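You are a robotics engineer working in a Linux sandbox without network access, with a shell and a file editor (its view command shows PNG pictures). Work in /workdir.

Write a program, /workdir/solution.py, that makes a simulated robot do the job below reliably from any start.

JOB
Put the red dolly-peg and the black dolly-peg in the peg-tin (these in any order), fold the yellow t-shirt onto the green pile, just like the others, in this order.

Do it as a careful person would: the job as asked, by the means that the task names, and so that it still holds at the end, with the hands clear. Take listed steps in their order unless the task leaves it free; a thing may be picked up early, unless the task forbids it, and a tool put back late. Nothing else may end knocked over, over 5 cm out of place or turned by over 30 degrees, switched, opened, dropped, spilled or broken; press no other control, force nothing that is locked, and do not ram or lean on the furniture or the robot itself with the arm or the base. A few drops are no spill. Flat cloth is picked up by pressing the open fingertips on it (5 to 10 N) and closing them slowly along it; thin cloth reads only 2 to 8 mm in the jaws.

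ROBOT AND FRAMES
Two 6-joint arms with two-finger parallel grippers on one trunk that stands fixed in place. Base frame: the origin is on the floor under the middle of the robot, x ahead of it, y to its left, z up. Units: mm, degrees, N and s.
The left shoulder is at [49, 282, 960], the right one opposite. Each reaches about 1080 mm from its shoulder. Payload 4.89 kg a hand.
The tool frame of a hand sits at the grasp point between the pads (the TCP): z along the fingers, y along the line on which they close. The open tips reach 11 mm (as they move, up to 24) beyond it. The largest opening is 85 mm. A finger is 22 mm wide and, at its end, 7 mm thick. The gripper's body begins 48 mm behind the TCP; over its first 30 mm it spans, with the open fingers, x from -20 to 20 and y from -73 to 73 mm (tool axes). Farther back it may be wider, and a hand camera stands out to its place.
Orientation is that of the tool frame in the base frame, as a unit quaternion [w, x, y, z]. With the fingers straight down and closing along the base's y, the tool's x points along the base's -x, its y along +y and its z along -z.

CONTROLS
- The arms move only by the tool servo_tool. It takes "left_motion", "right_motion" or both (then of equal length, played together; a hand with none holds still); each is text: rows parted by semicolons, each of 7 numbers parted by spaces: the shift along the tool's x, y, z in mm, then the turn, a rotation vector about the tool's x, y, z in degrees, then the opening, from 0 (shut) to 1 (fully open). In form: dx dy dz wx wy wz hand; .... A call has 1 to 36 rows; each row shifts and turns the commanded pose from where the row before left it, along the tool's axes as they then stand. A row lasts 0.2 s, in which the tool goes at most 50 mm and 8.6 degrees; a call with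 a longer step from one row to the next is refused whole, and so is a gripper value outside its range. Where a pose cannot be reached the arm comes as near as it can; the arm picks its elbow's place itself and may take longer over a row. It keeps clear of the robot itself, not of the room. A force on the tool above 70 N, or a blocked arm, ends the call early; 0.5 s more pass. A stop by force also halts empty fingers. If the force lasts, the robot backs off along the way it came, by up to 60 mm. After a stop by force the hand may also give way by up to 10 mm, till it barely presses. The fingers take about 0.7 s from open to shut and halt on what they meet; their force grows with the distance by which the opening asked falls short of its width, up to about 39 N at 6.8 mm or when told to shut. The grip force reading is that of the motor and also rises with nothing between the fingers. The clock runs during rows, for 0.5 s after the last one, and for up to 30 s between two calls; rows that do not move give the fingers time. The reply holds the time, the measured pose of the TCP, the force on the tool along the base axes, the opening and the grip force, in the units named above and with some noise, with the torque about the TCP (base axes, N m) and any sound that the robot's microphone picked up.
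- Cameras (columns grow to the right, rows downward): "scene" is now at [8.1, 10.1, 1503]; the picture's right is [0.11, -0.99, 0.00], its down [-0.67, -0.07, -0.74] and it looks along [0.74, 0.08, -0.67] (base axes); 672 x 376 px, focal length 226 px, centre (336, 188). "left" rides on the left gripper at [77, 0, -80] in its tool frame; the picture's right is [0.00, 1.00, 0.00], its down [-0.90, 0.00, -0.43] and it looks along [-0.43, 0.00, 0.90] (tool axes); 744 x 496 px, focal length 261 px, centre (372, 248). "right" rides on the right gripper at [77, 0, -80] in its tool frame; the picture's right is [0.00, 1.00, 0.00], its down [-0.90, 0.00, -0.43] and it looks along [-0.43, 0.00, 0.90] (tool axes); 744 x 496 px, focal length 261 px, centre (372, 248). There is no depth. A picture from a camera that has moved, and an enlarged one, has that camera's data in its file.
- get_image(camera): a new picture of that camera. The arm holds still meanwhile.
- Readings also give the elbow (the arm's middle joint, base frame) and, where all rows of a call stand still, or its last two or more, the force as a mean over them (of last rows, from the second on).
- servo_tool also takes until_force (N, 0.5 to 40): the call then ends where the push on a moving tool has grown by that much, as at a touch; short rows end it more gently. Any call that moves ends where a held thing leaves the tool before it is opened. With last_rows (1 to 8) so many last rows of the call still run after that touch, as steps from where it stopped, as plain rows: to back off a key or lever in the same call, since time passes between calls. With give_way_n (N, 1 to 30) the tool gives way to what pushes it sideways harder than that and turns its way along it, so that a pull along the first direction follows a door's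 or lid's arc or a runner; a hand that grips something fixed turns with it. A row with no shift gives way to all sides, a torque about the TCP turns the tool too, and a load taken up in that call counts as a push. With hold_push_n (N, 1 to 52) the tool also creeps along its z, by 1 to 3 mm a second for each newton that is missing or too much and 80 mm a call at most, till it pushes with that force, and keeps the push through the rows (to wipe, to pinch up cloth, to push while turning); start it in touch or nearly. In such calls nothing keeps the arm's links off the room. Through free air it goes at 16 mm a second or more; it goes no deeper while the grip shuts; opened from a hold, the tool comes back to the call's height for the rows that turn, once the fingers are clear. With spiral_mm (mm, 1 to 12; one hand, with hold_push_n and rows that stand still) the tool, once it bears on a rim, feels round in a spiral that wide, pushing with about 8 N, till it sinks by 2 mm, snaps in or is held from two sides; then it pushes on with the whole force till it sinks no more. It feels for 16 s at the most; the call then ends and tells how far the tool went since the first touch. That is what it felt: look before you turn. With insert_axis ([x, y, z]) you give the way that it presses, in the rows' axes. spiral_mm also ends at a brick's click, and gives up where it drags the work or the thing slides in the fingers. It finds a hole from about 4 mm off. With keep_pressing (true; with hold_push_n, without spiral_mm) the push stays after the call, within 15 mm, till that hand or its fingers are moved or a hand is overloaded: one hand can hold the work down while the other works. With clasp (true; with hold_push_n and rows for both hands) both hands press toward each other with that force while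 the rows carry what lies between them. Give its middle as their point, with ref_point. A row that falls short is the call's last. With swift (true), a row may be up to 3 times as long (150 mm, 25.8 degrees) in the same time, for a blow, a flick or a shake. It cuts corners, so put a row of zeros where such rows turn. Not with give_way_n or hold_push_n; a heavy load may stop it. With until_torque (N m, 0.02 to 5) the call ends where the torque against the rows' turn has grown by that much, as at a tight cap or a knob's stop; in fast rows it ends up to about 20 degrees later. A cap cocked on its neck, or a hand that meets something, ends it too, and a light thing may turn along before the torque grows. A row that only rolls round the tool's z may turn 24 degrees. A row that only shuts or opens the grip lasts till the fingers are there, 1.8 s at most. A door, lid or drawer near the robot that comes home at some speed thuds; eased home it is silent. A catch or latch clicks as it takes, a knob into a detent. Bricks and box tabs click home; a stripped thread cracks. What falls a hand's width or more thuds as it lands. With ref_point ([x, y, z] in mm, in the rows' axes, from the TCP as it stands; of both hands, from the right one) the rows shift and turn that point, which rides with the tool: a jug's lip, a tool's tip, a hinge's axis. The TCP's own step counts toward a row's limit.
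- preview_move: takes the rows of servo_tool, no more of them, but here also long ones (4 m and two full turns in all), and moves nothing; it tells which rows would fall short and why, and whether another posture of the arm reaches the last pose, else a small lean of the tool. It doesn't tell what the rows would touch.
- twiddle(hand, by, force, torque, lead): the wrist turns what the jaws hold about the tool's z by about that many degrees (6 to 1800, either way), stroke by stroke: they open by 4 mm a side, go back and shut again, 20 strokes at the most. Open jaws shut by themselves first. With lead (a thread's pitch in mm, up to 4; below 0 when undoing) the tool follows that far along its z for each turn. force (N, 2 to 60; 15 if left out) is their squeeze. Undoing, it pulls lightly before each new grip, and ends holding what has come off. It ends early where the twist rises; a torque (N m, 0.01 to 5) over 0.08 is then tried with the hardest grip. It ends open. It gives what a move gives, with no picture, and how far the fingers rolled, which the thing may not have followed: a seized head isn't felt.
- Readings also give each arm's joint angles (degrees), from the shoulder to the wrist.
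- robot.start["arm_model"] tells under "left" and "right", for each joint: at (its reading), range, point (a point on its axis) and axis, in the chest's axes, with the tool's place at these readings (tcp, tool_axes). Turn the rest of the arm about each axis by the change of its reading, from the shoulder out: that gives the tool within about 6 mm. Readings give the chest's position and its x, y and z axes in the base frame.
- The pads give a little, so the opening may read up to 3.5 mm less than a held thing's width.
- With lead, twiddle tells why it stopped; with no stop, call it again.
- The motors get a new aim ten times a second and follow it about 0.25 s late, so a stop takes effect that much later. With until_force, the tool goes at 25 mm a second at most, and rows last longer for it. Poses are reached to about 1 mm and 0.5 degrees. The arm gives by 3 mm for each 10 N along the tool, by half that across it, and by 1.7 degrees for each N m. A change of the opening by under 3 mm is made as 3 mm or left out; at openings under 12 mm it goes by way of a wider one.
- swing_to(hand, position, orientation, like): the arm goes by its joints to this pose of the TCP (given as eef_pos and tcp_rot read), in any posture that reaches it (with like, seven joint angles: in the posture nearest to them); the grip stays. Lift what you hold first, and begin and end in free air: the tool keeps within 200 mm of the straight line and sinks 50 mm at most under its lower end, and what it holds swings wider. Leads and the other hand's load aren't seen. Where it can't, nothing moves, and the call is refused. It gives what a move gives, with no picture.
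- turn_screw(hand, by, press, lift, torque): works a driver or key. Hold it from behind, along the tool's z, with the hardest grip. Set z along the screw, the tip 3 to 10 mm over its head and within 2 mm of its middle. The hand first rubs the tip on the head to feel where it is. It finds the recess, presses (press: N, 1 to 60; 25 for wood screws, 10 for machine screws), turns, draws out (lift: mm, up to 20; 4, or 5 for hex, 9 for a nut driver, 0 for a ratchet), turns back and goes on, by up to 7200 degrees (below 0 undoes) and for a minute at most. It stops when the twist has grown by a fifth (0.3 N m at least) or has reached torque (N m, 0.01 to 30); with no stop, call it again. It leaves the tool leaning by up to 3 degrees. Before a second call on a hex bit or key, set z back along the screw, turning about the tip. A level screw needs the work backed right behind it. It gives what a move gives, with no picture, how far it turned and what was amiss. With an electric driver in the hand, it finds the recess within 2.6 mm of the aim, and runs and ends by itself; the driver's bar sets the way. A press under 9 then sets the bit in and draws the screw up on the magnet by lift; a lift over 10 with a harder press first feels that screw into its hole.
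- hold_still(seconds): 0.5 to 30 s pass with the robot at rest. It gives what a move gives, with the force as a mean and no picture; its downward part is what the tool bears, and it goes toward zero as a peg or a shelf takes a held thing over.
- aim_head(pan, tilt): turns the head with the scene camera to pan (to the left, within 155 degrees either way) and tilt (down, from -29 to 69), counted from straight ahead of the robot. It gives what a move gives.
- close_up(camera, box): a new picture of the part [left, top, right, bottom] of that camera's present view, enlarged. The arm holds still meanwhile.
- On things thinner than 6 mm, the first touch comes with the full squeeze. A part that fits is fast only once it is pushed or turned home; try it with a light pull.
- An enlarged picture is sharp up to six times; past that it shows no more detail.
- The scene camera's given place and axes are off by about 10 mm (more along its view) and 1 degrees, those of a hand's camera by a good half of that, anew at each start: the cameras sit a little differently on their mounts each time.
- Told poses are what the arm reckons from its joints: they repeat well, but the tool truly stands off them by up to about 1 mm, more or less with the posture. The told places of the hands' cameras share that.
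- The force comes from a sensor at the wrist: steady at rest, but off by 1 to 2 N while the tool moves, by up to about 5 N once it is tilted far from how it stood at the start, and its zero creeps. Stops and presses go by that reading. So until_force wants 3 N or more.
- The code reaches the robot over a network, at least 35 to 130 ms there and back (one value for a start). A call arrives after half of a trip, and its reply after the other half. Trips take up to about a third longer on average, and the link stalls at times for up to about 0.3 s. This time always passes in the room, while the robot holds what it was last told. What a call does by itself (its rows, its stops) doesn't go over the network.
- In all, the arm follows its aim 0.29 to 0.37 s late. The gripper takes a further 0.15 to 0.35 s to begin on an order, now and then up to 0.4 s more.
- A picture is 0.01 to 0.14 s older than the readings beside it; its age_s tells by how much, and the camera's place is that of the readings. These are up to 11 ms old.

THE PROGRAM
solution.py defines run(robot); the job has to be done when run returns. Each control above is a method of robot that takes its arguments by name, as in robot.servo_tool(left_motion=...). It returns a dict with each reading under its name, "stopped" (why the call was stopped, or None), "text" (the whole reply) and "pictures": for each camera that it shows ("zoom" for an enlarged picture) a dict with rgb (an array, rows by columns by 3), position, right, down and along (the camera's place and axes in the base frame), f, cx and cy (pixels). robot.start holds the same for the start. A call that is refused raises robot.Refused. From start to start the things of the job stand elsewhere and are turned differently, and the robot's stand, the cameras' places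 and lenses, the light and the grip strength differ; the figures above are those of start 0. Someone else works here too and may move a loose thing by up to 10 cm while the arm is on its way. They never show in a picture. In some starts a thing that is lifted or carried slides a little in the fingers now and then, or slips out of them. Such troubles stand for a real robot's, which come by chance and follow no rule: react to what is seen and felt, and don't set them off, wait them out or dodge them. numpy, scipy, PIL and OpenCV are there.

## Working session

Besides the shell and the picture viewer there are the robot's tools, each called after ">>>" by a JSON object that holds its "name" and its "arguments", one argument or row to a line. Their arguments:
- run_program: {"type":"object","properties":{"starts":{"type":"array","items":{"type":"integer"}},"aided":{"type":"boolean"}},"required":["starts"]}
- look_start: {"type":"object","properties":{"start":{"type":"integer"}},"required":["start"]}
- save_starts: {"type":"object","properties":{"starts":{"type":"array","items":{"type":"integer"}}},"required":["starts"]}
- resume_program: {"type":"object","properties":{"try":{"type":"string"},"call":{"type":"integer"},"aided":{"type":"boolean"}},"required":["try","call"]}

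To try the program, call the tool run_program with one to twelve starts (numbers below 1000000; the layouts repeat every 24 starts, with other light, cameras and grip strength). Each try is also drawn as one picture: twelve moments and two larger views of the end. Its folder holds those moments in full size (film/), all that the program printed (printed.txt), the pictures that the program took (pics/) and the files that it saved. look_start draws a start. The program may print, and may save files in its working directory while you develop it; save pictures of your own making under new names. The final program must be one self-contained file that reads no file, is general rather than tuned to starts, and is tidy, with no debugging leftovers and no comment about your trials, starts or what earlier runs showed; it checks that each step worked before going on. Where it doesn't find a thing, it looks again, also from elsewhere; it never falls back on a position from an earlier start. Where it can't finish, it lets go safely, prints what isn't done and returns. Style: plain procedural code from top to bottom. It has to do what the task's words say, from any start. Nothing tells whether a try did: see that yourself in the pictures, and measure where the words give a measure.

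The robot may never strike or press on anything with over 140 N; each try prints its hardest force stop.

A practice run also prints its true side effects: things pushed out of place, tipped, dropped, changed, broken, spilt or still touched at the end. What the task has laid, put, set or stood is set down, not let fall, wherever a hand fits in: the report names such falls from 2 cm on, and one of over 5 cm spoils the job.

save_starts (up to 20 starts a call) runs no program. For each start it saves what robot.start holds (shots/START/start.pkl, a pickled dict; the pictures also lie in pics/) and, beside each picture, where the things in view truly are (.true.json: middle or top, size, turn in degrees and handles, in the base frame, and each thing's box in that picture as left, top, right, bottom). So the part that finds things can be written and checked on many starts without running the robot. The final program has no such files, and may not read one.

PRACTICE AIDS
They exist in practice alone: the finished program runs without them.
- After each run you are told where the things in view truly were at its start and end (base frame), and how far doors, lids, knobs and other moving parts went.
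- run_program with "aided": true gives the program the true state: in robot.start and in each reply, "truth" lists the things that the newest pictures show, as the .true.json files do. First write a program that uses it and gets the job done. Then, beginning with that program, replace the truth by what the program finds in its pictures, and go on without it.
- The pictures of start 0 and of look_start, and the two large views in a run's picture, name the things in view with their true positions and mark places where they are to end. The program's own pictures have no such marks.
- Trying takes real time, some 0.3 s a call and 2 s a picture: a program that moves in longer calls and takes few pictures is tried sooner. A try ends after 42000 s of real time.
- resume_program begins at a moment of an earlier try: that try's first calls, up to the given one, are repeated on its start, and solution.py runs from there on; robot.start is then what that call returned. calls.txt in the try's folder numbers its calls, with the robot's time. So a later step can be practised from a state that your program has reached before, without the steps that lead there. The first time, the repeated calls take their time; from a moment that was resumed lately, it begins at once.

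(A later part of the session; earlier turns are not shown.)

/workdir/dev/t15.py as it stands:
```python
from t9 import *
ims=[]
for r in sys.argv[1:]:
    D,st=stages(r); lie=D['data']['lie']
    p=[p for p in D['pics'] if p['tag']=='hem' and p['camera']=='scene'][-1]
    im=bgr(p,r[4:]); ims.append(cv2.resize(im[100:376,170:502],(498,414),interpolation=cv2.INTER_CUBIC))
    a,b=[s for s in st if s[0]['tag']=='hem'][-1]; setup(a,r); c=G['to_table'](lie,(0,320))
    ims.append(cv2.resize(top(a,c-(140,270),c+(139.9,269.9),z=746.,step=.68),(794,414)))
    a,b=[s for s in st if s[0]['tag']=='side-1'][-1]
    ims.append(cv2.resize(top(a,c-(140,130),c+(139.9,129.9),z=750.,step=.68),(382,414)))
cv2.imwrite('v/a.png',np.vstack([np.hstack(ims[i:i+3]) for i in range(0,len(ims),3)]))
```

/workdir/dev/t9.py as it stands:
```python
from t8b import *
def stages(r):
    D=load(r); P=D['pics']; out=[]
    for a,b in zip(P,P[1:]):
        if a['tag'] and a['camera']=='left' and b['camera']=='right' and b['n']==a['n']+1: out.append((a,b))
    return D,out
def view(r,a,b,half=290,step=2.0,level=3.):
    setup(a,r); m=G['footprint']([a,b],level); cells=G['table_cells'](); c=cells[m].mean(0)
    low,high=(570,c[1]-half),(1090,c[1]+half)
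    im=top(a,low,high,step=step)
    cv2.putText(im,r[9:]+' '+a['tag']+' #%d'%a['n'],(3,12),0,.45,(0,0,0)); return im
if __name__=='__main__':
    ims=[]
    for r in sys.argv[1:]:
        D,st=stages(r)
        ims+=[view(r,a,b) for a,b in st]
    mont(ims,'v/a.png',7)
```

View /workdir/v/a1.png

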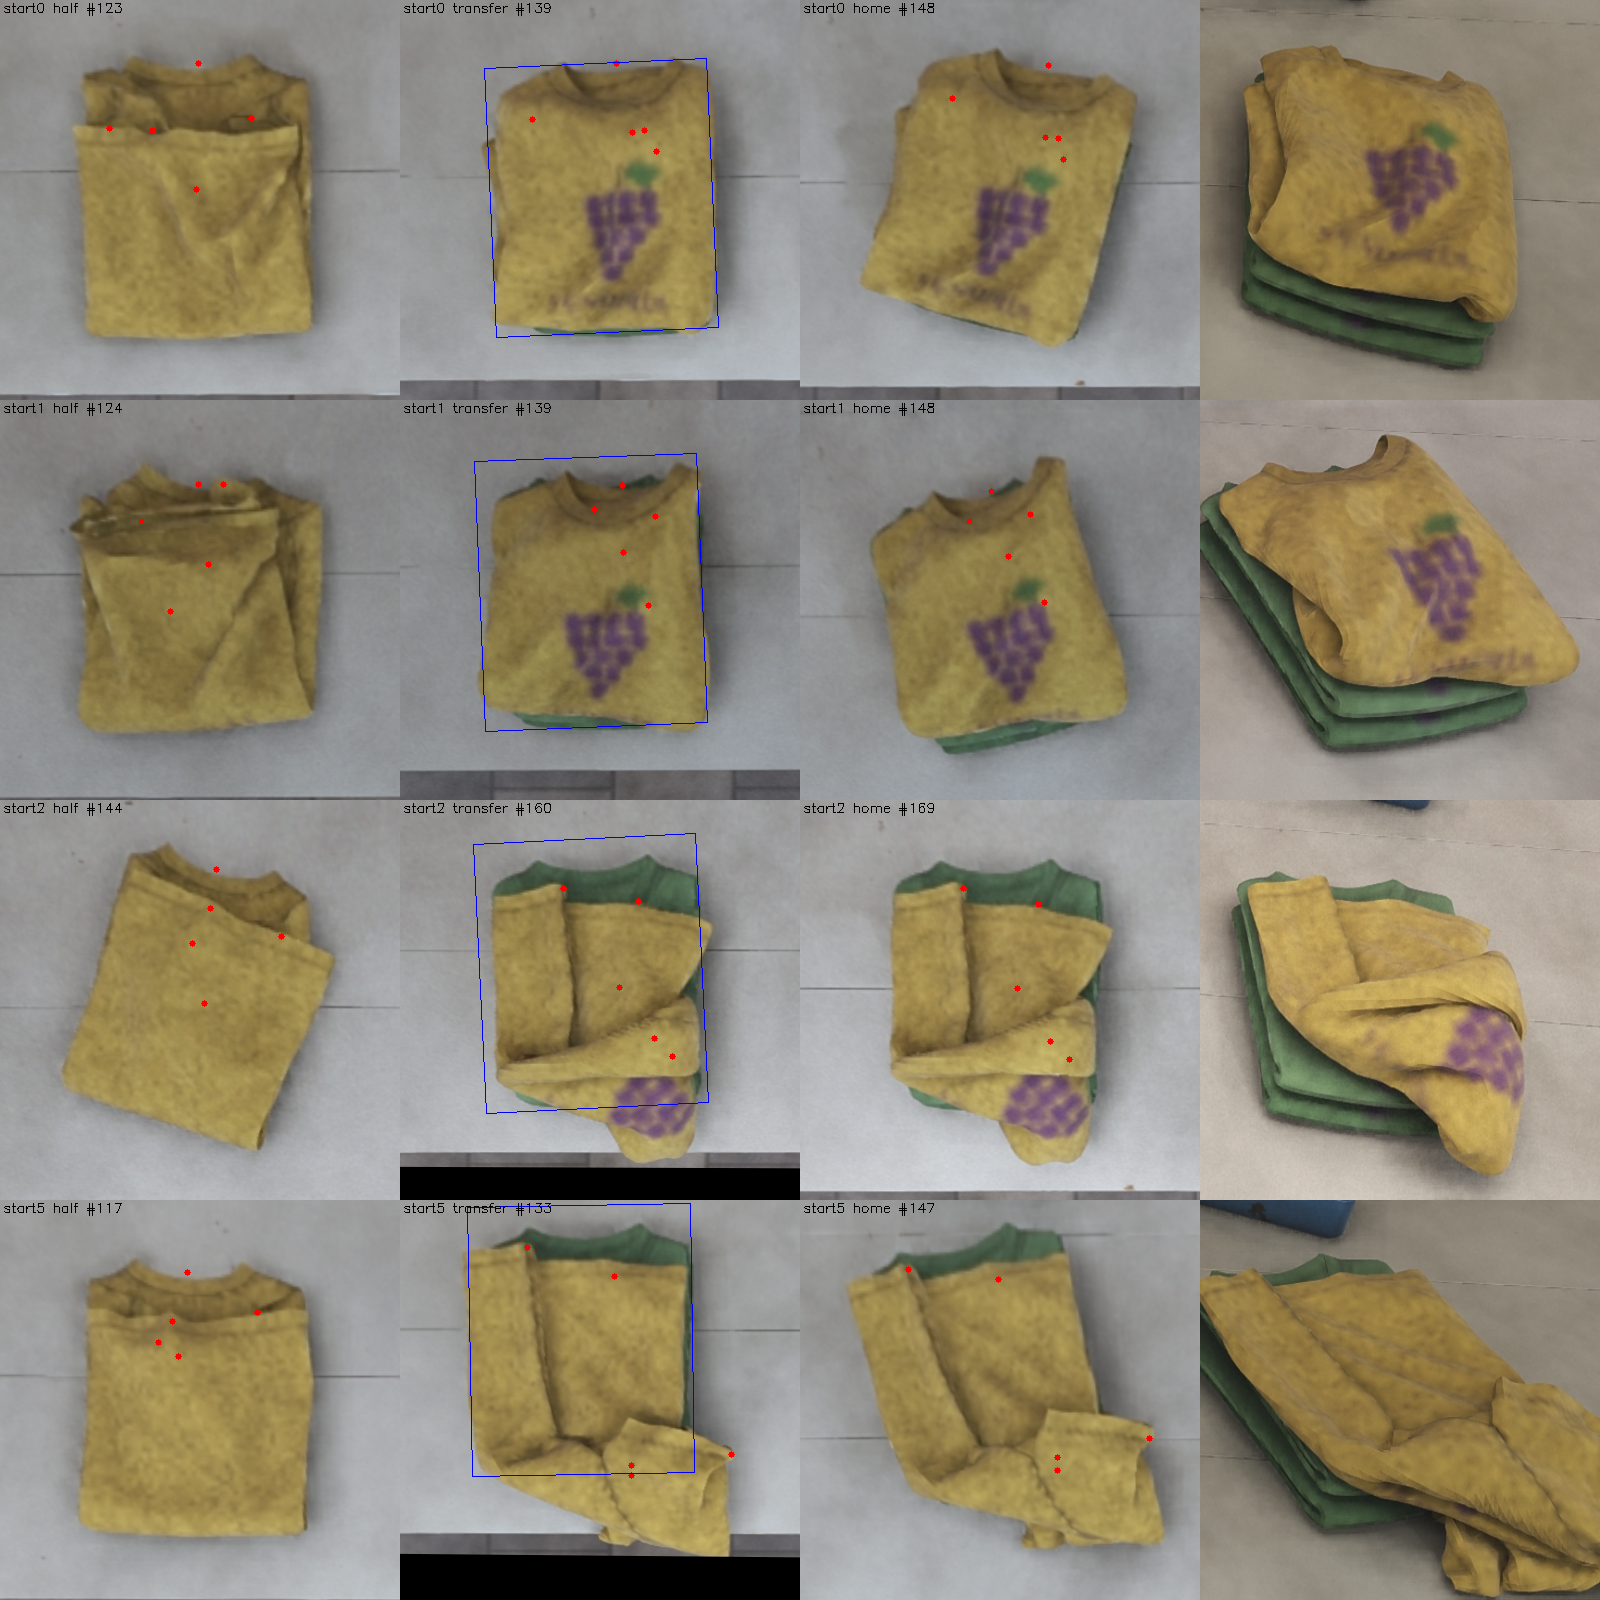

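View /workdir/v/a2.png

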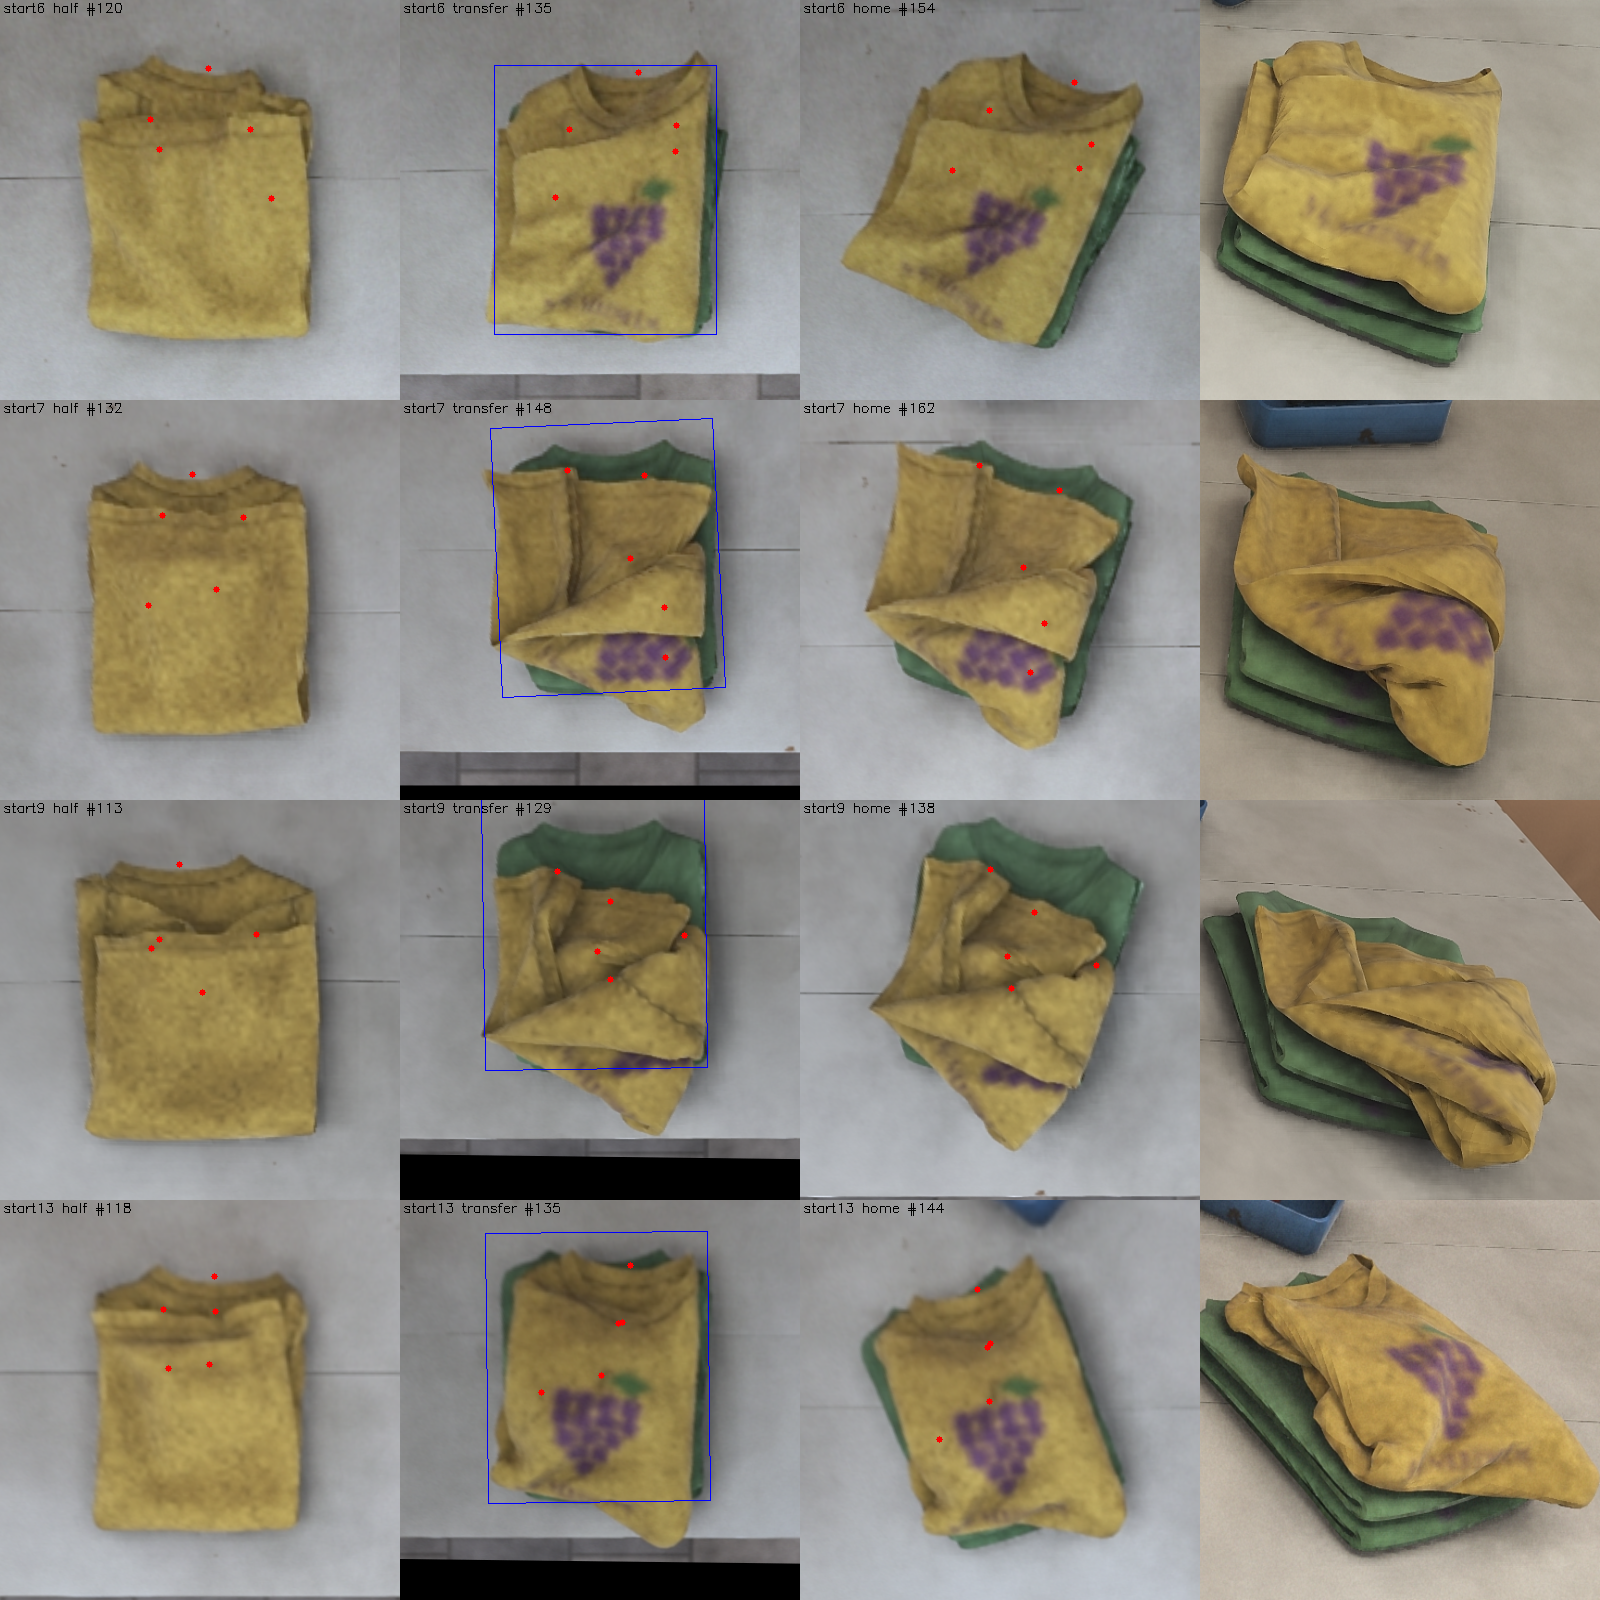

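View /workdir/v/a3.png

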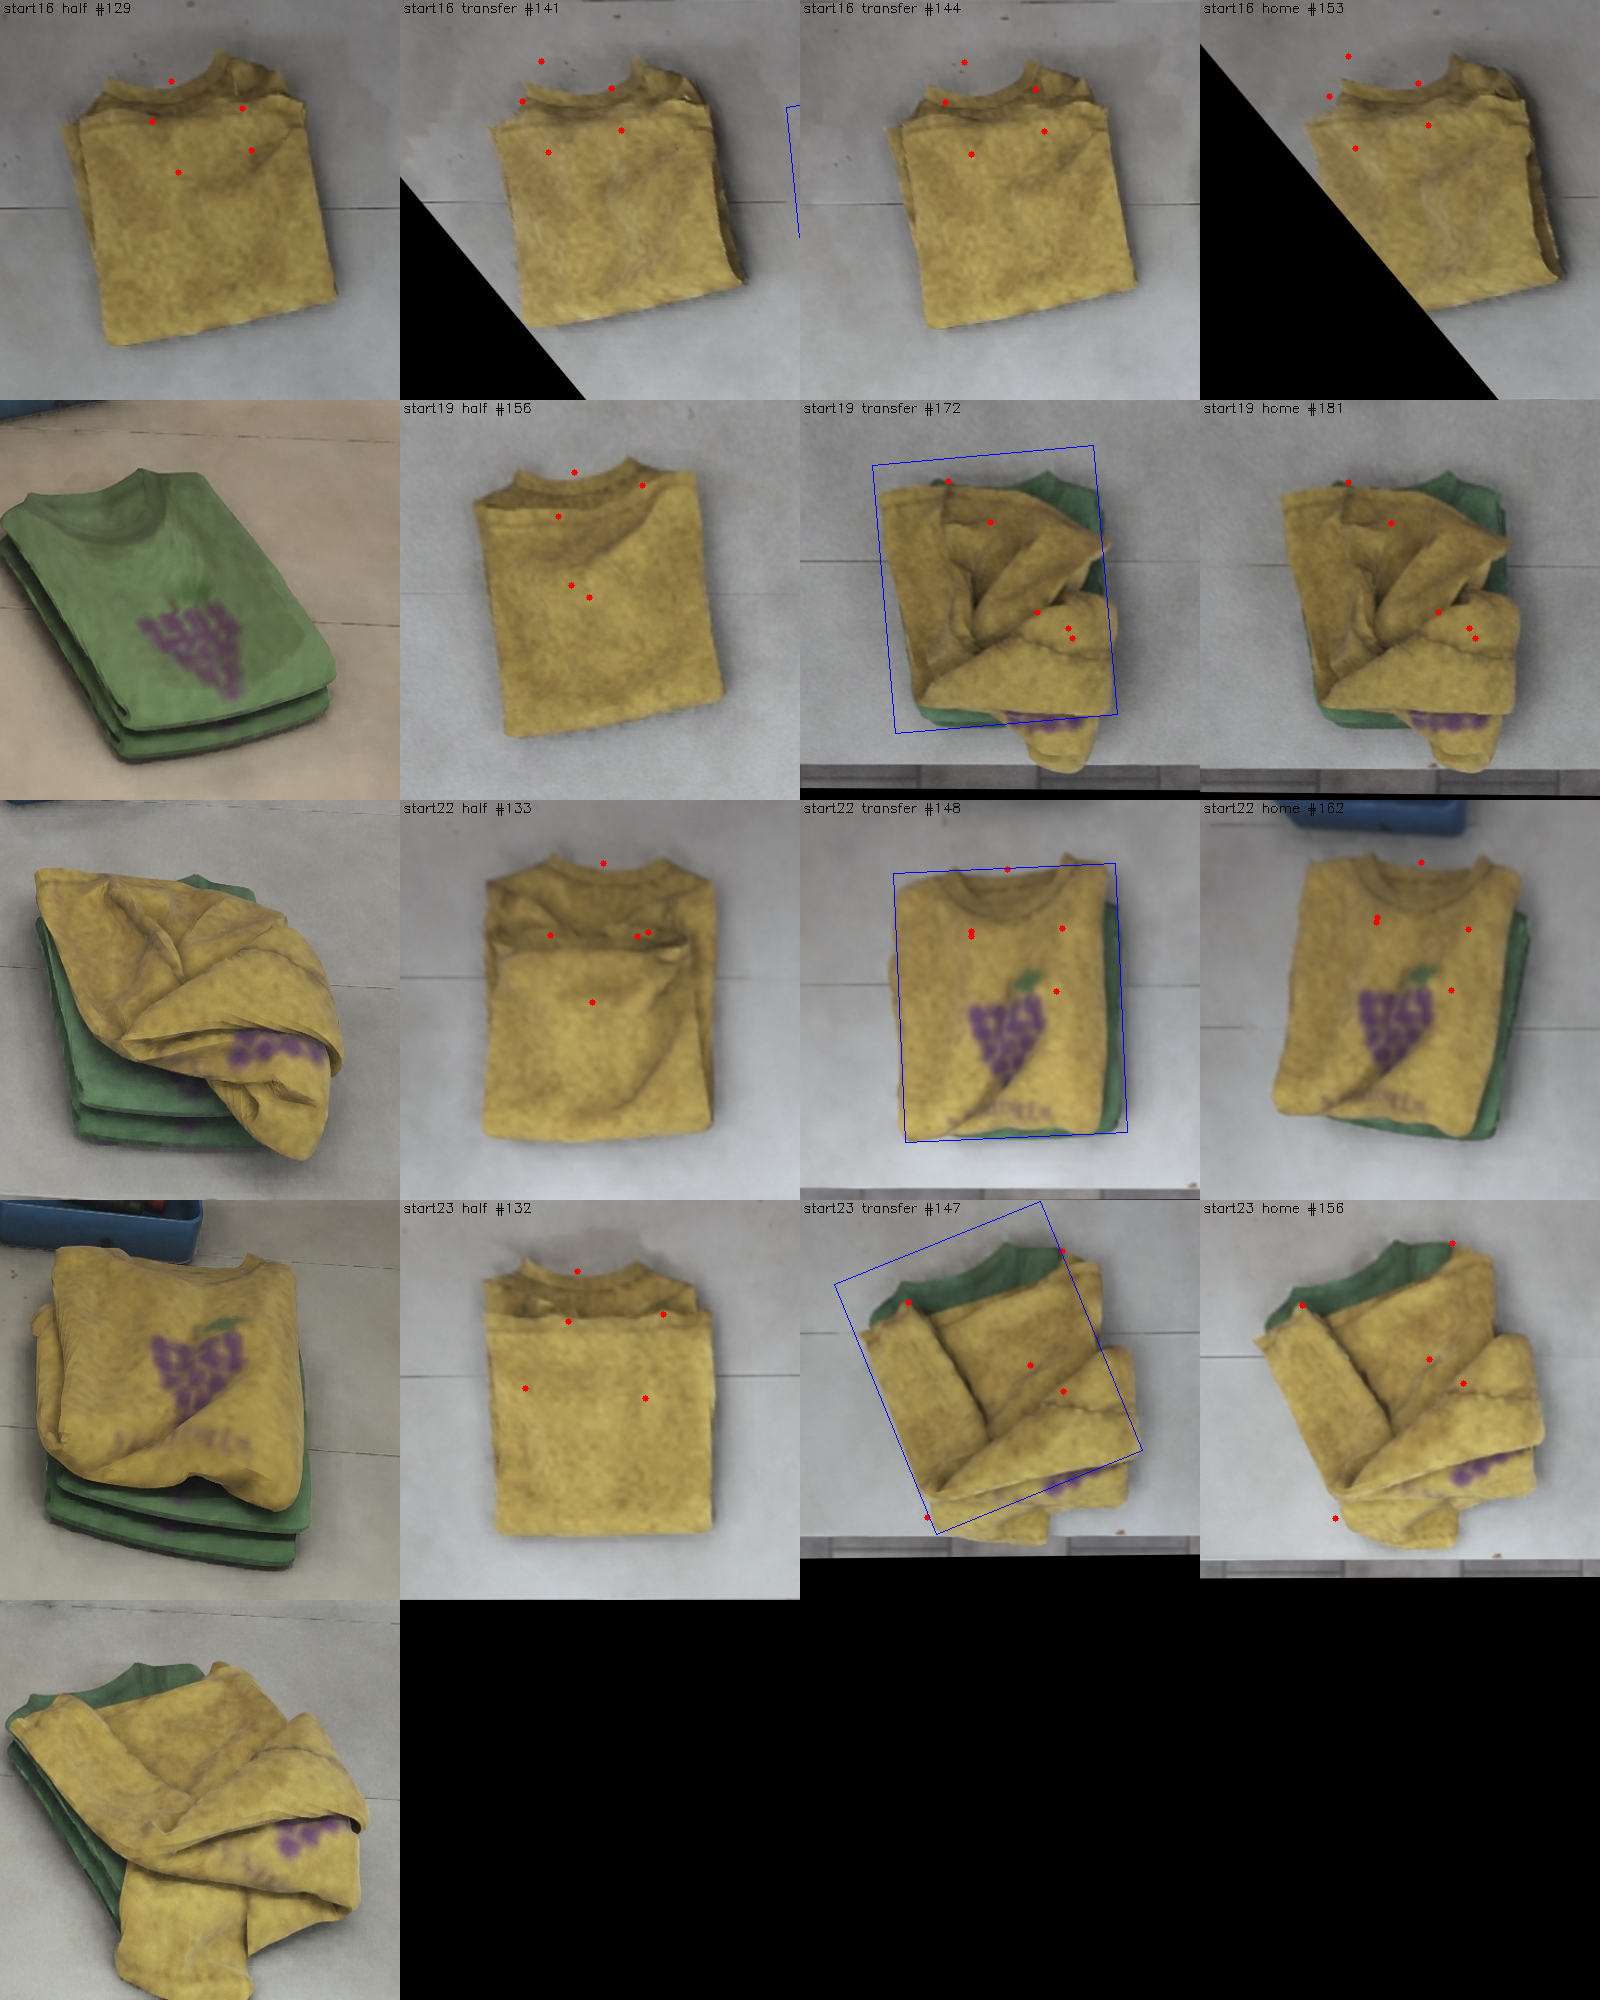

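```bash
cd /workdir && for k in 0 1 2 5 6 7 9 13 16 19 22 23; do echo == $k; awk '/== transfer/{f=1} /== home/{f=0} f' runs/014_start$k/log.txt | grep -v "get_image\|close_up" | cut -c1-250 | head -7; done
```

```text
== 0
   == transfer
   relay [640.7, 66.1, 361.1, 0.0, 232.4, 187.2] [634.4, -203.5, 2.5, 0.0] 3.4 [[-88.1, 45.0], [-88.3, 170.4]] 193.6 {'left': ([687.0, -21.0], 1, 16), 'right': ([813.0, -19.0], 1, 6)}
#133 t=276.5 real 23 rows 24 {'swift': True} l [677.0, -21.1, 837.0] F[0.0, -0.1, 0.3] w35.6 g0 r [811.0, -21.7, 835.3] F[0.3, 1.1, 0.5] w36.4 g0 
#134 t=280.6 real 137 rows 14  l [676.7, -20.5, 773.0] F[1.2, 2.6, 9.3] w3.9 g13 r [811.4, -21.4, 770.5] F[-0.2, -0.7, 10.9] w3.9 g39 
#135 t=283.3 real 113 rows 2  l [675.9, -20.6, 775.2] F[0.6, 0.2, 0.8] w3.1 g39 
#136 t=292.0 real 306 rows 36  l [657.9, -100.6, 826.0] F[1.2, -1.3, -0.2] w28.0 g0 r [799.7, -90.7, 825.3] F[-1.4, 0.7, 1.3] w28.3 g0 
#137 t=293.2 real 24 rows 2  l [636.3, -68.6, 868.8] F[1.2, -1.7, 0.7] w28.0 g0 r [784.6, -60.0, 871.2] F[-2.2, 0.5, 0.9] w28.3 g0 
== 1
   == transfer
   relay [651.8, 36.9, -0.1, 0.0, 217.6, 194.0] [641.0, -236.5, 2.3, 0.0] 4.4 [[-89.1, 45.0], [-93.5, 155.6]] 207.0 {'left': ([697.0, -52.0], 0, 28), 'right': ([807.0, -57.0], 0, 4)}
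#134 t=271.3 real 19 rows 25 {'swift': True} l [686.9, -50.1, 836.3] F[-0.8, 0.7, -0.3] w35.3 g0 r [809.0, -62.7, 836.0] F[0.1, 0.2, -0.7] w36.0 g0 
#135 t=280.7 real 375 rows 14  l [686.6, -49.4, 772.2] F[0.3, 1.9, 8.5] w2.6 g26 r [809.0, -63.1, 769.3] F[0.1, 0.1, 3.1] w5.0 g8 
#136 t=282.3 real 63 rows 2  r [809.1, -62.8, 769.2] F[0.0, 0.1, 3.2] w3.6 g26 
#137 t=289.7 real 284 rows 31  l [643.2, -94.8, 866.6] F[-1.3, 1.0, -2.1] w27.7 g0 r [775.5, -102.8, 871.1] F[-0.1, -1.9, -1.5] w27.7 g0 
#138 t=292.0 real 14 rows 7 {'swift': True} l [729.8, -81.9, 1128.4] F[-0.8, 0.2, -0.8] w85.1 g0 r [729.8, -385.7, 1133.4] F[0.2, 0.0, -0.9] w85.1 g0 
== 2
   == transfer
   relay [684.4, 57.3, 341.6, 0.0, 218.2, 179.9] [643.6, -209.4, 2.8, 0.0] 23.2 [[-73.1, 45.0], [-78.8, 156.2]] 219.4 {'left': ([704.0, -26.0], -18, 18), 'right': ([808.0, -67.0], -3, 10)}
#154 t=308.6 real 22 rows 7 {'swift': True} l [695.5, -23.2, 836.8] F[-1.3, -0.3, 0.3] w36.4 g0 r [811.6, -66.4, 836.2] F[0.6, 0.0, 0.4] w36.0 g0 
#155 t=317.7 real 225 rows 14  l [694.8, -22.8, 772.7] F[0.5, -0.1, 7.5] w4.8 g8 r [812.6, -65.8, 772.2] F[-0.1, 0.4, 9.7] w4.4 g6 
#156 t=320.6 real 80 rows 2  l [694.8, -22.9, 774.7] F[-1.3, -1.4, 2.2] w3.2 g39 r [812.3, -66.0, 773.4] F[-0.2, 0.1, 1.9] w3.2 g40 
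#157 t=329.1 real 176 rows 36  l [667.3, -115.8, 825.5] F[-2.4, -1.3, -0.1] w28.0 g0 r [800.5, -108.8, 826.1] F[-1.2, -0.3, -1.9] w28.0 g0 
#158 t=330.3 real 14 rows 2  l [645.1, -83.5, 868.7] F[-2.7, -1.3, -0.4] w28.0 g0 r [781.3, -82.6, 871.5] F[-1.2, 0.2, -1.6] w28.0 g0 
== 5
   == transfer
   relay [646.4, 62.2, 357.8, 0.0, 224.7, 187.1] [649.7, -205.0, 1.0, 0.0] 5.2 [[-87.2, 32.0], [-85.1, 162.7]] 191.2 {'left': ([675.0, -26.0], -2, 16), 'right': ([806.0, -29.0], -2, 4)}
#127 t=261.8 real 16 rows 24 {'swift': True} l [666.2, -24.1, 837.1] F[0.4, -0.4, 0.8] w35.6 g0 r [805.4, -31.8, 835.8] F[0.3, -0.2, 0.1] w36.1 g0 
#128 t=266.1 real 121 rows 14  l [666.8, -23.0, 772.8] F[1.2, 0.9, 8.4] w3.1 g39 r [805.8, -31.2, 770.8] F[-0.3, 1.0, 7.2] w4.8 g8 
#129 t=268.5 real 130 rows 2  r [805.4, -30.4, 772.8] F[0.5, 0.3, 2.0] w3.1 g39 
#130 t=278.0 real 361 rows 36  l [664.6, -105.5, 824.8] F[1.7, -0.7, -0.1] w28.0 g0 r [811.0, -98.1, 825.7] F[2.8, -1.0, 1.3] w28.3 g0 
#131 t=279.1 real 8 rows 2  l [643.5, -73.2, 867.4] F[2.3, -1.4, -0.2] w28.0 g0 r [793.6, -68.8, 870.3] F[2.7, -0.6, 1.0] w28.3 g0 
== 6
   == transfer
   relay [644.8, 55.8, 1.5, 0.0, 232.9, 184.2] [627.5, -206.5, 0.0, 0.0] 0.5 [[-88.4, 45.0], [-92.4, 170.9]] 192.6 {'left': ([692.0, -31.0], 2, 16), 'right': ([818.0, -32.0], 2, 0)}
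#130 t=271.8 real 18 rows 25 {'swift': True} l [682.8, -30.6, 838.1] F[-0.4, 0.3, 0.9] w34.1 g0 r [816.2, -34.1, 834.1] F[0.0, 0.0, -0.3] w33.5 g0 
#131 t=277.1 real 161 rows 14  l [684.2, -30.4, 772.5] F[0.5, 0.9, 8.2] w3.7 g27 r [815.8, -33.3, 771.0] F[-0.5, 2.5, 10.6] w4.0 g4 
#132 t=279.8 real 130 rows 2  r [815.5, -33.1, 773.0] F[0.0, 0.7, 1.7] w2.5 g27 
#133 t=287.7 real 331 rows 32  l [636.4, -66.5, 868.6] F[-0.3, -1.0, 0.7] w27.9 g0 r [782.0, -71.6, 869.9] F[-0.1, -1.4, 0.4] w27.9 g0 
#134 t=290.0 real 7 rows 7 {'swift': True} l [727.9, -55.6, 1131.1] F[0.1, -0.1, 0.3] w84.9 g0 r [728.2, -357.9, 1132.2] F[0.0, 0.9, -0.1] w85.2 g0 
== 7
   == transfer
   relay [678.8, 14.0, 361.4, 0.0, 222.2, 178.7] [652.6, -256.7, 2.6, 0.0] 3.2 [[-80.0, 60.0], [-84.5, 160.2]] 253.9 {'left': ([741.0, -65.0], -14, 28), 'right': ([841.0, -66.0], 36, 4)}
#142 t=291.0 real 17 rows 7 {'swift': True} l [731.9, -60.2, 837.0] F[1.5, 0.8, -0.8] w36.3 g0 r [837.9, -69.7, 833.4] F[0.5, -0.7, -0.3] w36.1 g0 
#143 t=295.9 real 222 rows 14  l [732.5, -59.5, 773.3] F[5.7, 1.9, 7.0] w3.9 g23 r [836.2, -67.9, 771.3] F[-4.1, 2.4, 13.1] w4.8 g5 
#144 t=298.9 real 154 rows 2  r [834.8, -67.1, 773.8] F[-1.0, -0.4, 1.1] w2.3 g23 
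#145 t=308.3 real 381 rows 36  l [692.1, -152.3, 823.6] F[5.8, 1.0, 0.5] w27.6 g0 r [811.9, -151.6, 817.9] F[0.7, -1.4, -2.6] w28.3 g0 
#146 t=309.4 real 17 rows 2  l [670.0, -115.8, 862.9] F[5.3, 0.4, 0.7] w27.6 g0 r [809.6, -114.5, 862.3] F[0.4, -1.4, -2.6] w28.3 g0 
== 9
   == transfer
   relay [649.2, 51.2, 3.1, 0.0, 231.6, 194.8] [657.2, -219.0, 0.7, 0.0] -0.3 [[-91.2, 45.0], [-95.2, 169.6]] 208.1 {'left': ([699.0, -37.0], 3, 24), 'right': ([824.0, -35.0], 3, 6)}
#123 t=239.4 real 25 rows 25 {'swift': True} l [690.2, -35.3, 836.2] F[1.3, -0.7, 0.0] w34.0 g0 r [823.5, -40.2, 835.4] F[0.3, 0.7, 0.4] w33.6 g0 
#124 t=243.3 real 124 rows 14  l [690.0, -35.2, 772.8] F[-0.6, 1.4, 11.1] w5.5 g5 r [823.4, -39.0, 770.9] F[1.1, 2.7, 9.0] w3.9 g3 
#125 t=246.4 real 123 rows 2  l [689.2, -35.5, 775.3] F[0.8, -0.1, 2.5] w2.8 g22 r [823.2, -38.8, 773.0] F[0.5, 0.7, 1.4] w2.1 g22 
#126 t=254.3 real 278 rows 36  l [689.5, -111.6, 820.2] F[-3.0, 0.5, 1.3] w2.3 g22 r [826.7, -121.1, 813.8] F[1.0, 0.5, -0.9] w2.1 g22 
#127 t=256.2 real 77 rows 4  l [663.0, -62.4, 862.5] F[-3.3, 0.6, 0.5] w28.3 g0 r [823.3, -87.4, 874.0] F[1.2, 0.0, -1.0] w28.1 g0 
== 13
   == transfer
   relay [648.1, 58.6, 360.5, 0.0, 216.6, 167.6] [634.4, -207.3, 0.6, 0.0] 2.1 [[-78.2, 45.0], [-77.1, 154.6]] 228.9 {'left': ([694.0, -19.0], 0, 12), 'right': ([803.0, -17.0], 15, 12)}
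#128 t=257.6 real 19 rows 7 {'swift': True} l [683.8, -17.4, 836.6] F[-0.9, -0.7, 0.4] w36.3 g0 r [805.5, -21.3, 835.0] F[0.1, 0.5, -0.1] w35.9 g0 
#129 t=266.5 real 355 rows 14  l [683.6, -16.8, 773.0] F[0.2, 0.2, 10.3] w4.4 g12 r [805.9, -20.2, 772.6] F[0.0, 3.4, 10.9] w0.0 g8 
#130 t=269.2 real 99 rows 3  r [804.5, -21.5, 772.1] F[0.7, -0.7, 2.1] w46.2 g0 
#131 t=277.1 real 474 rows 11  r [805.8, -19.4, 772.0] F[-0.5, 3.6, 12.7] w4.4 g8 
#132 t=279.9 real 125 rows 2  r [805.5, -19.5, 773.8] F[0.3, 0.8, 1.1] w1.5 g26 
== 16
   == transfer
   relay [683.1, 61.8, 371.5, 0.0, 222.1, 195.2] [638.0, -215.2, 5.9, 0.0] -3.6 [[-90.4, 60.0], [-92.5, 160.1]] inf None
#139 t=285.7 real 17 rows 1  l [727.7, -38.6, 1128.5] F[0.0, 0.5, 0.9] w85.1 g0 r [733.0, -339.9, 1131.5] F[1.5, 0.1, -0.5] w85.1 g0 
#140 t=286.7 real 3 rows 1  l [727.8, -54.9, 1128.7] F[0.0, 0.2, 0.6] w85.1 g0 r [733.2, -356.3, 1131.5] F[1.2, -0.1, 0.2] w85.1 g0 
#143 t=289.9 real 6 rows 5 {'swift': True} l [728.4, 205.3, 1130.6] F[0.1, -0.3, 0.8] w85.1 g0 r [731.5, -94.7, 1129.6] F[1.1, -0.2, -0.1] w85.1 g0 
   final [268.4, -28.8] 6.8 [185.6, 152.4] [195.4, -36.6] [364.5, 160.5] 0
== 19
   == transfer
   relay [671.6, 90.2, 7.1, 0.0, 217.1, 181.3] [638.7, -187.7, 5.0, 0.0] -0.0 [[-84.1, 45.0], [-85.5, 155.1]] 237.1 {'right': ([727.0, 12.0], 7, 0), 'left': ([836.0, 24.0], -168, 50)}
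#166 t=349.2 real 23 rows 12 {'swift': True} l [840.8, 26.7, 835.8] F[-0.2, 0.0, -0.3] w35.1 g0 r [714.5, 4.8, 835.8] F[0.9, -0.7, 0.3] w35.1 g0 
#167 t=357.9 real 304 rows 14  l [842.1, 26.9, 772.1] F[-1.2, 0.7, 8.8] w4.8 g8 r [714.4, 5.2, 772.7] F[0.5, 1.2, 10.9] w4.4 g7 
#168 t=361.0 real 85 rows 2  l [842.2, 26.3, 774.7] F[-0.2, -0.4, 1.2] w2.2 g32 r [714.6, 5.6, 774.7] F[0.9, 0.3, 2.3] w1.9 g32 
#169 t=369.6 real 162 rows 36  l [796.1, -68.1, 824.5] F[0.7, -0.4, 0.1] w28.5 g0 r [652.1, -93.8, 825.6] F[-0.1, -0.3, -0.1] w28.1 g0 
#170 t=370.7 real 10 rows 2  l [801.3, -31.1, 868.6] F[0.0, -0.1, -0.3] w28.5 g0 r [629.4, -61.6, 868.5] F[0.4, 0.2, -0.7] w28.1 g0 
== 22
   == transfer
   relay [694.4, 57.6, 0.5, 0.0, 234.6, 186.3] [687.2, -209.1, 2.5, 0.0] 4.0 [[-88.0, 32.0], [-87.4, 172.6]] 204.9 {'left': ([727.0, -30.0], 0, 22), 'right': ([868.0, -28.0], 0, 10)}
#143 t=293.6 real 10 rows 7 {'swift': True} l [716.3, -25.8, 834.5] F[0.5, 0.5, 1.2] w36.0 g0 r [867.2, -28.9, 834.6] F[-0.6, -1.0, -0.2] w36.4 g0 
#144 t=297.5 real 180 rows 14  l [715.6, -24.5, 773.1] F[0.9, 3.5, 13.4] w5.2 g7 r [868.1, -28.1, 769.8] F[-1.3, 0.6, 6.6] w4.9 g10 
#145 t=301.5 real 197 rows 2  l [715.8, -24.8, 775.2] F[1.0, 1.2, 2.9] w3.2 g41 r [867.8, -28.7, 771.3] F[-0.9, 0.3, 1.3] w3.6 g41 
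#146 t=308.8 real 285 rows 30  l [675.5, -72.1, 866.2] F[1.1, 0.7, 0.5] w28.1 g0 r [833.8, -67.0, 872.2] F[-1.4, 0.8, -1.9] w28.4 g0 
#147 t=311.3 real 20 rows 7 {'swift': True} l [762.2, -41.3, 1128.2] F[-0.3, 0.2, 1.1] w85.1 g0 r [776.7, -354.7, 1130.3] F[-1.1, 0.0, -0.3] w85.1 g0 
== 23
   == transfer
   relay [648.4, 58.9, 1.7, 0.0, 226.1, 185.5] [637.6, -245.9, 22.1, 0.0] 22.4 [[-84.4, 45.0], [-87.7, 164.1]] 226.6 {'left': ([696.0, -24.0], 2, 40), 'right': ([815.0, -24.0], 17, 6)}
#142 t=286.1 real 12 rows 11 {'swift': True} l [685.6, -22.3, 836.0] F[0.1, 0.0, 0.3] w35.9 g0 r [815.9, -27.0, 836.8] F[-1.0, 0.8, -0.5] w36.3 g0 
#143 t=290.1 real 116 rows 14  l [685.8, -22.2, 772.0] F[0.1, 1.6, 9.6] w4.7 g8 r [816.8, -27.1, 771.7] F[-1.3, -0.4, 7.3] w2.7 g23 
#144 t=292.6 real 99 rows 2  l [685.9, -22.6, 773.7] F[1.4, 0.0, 1.9] w3.5 g24 
#145 t=300.3 real 335 rows 32  l [588.5, -105.1, 864.6] F[-1.0, -1.1, -0.3] w28.1 g0 r [744.4, -66.8, 879.0] F[-1.1, -0.6, -0.6] w28.5 g0 
#146 t=303.3 real 8 rows 7 {'swift': True} l [729.2, -54.9, 1128.9] F[0.1, -0.5, 0.0] w85.0 g0 r [729.9, -359.1, 1132.2] F[-1.5, 0.3, -0.5] w85.0 g0 
```

```bash
cd /workdir && python3 dev/t15.py 014_start0 014_start1 014_start2 014_start5 014_start6 014_start7 && cp v/a.png v/a1.png; python3 dev/t15.py 014_start9 014_start13 014_start16 014_start19 014_start22 014_start23 && cp v/a.png v/a2.png; python3 -c "
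import cv2
for n in '12':
    im=cv2.imread(f'v/a{n}.png'); cv2.imwrite(f'v/a{n}.png',cv2.resize(im,None,fx=.7,fy=.7,interpolation=cv2.INTER_AREA))"
```

```text
(no output)
```

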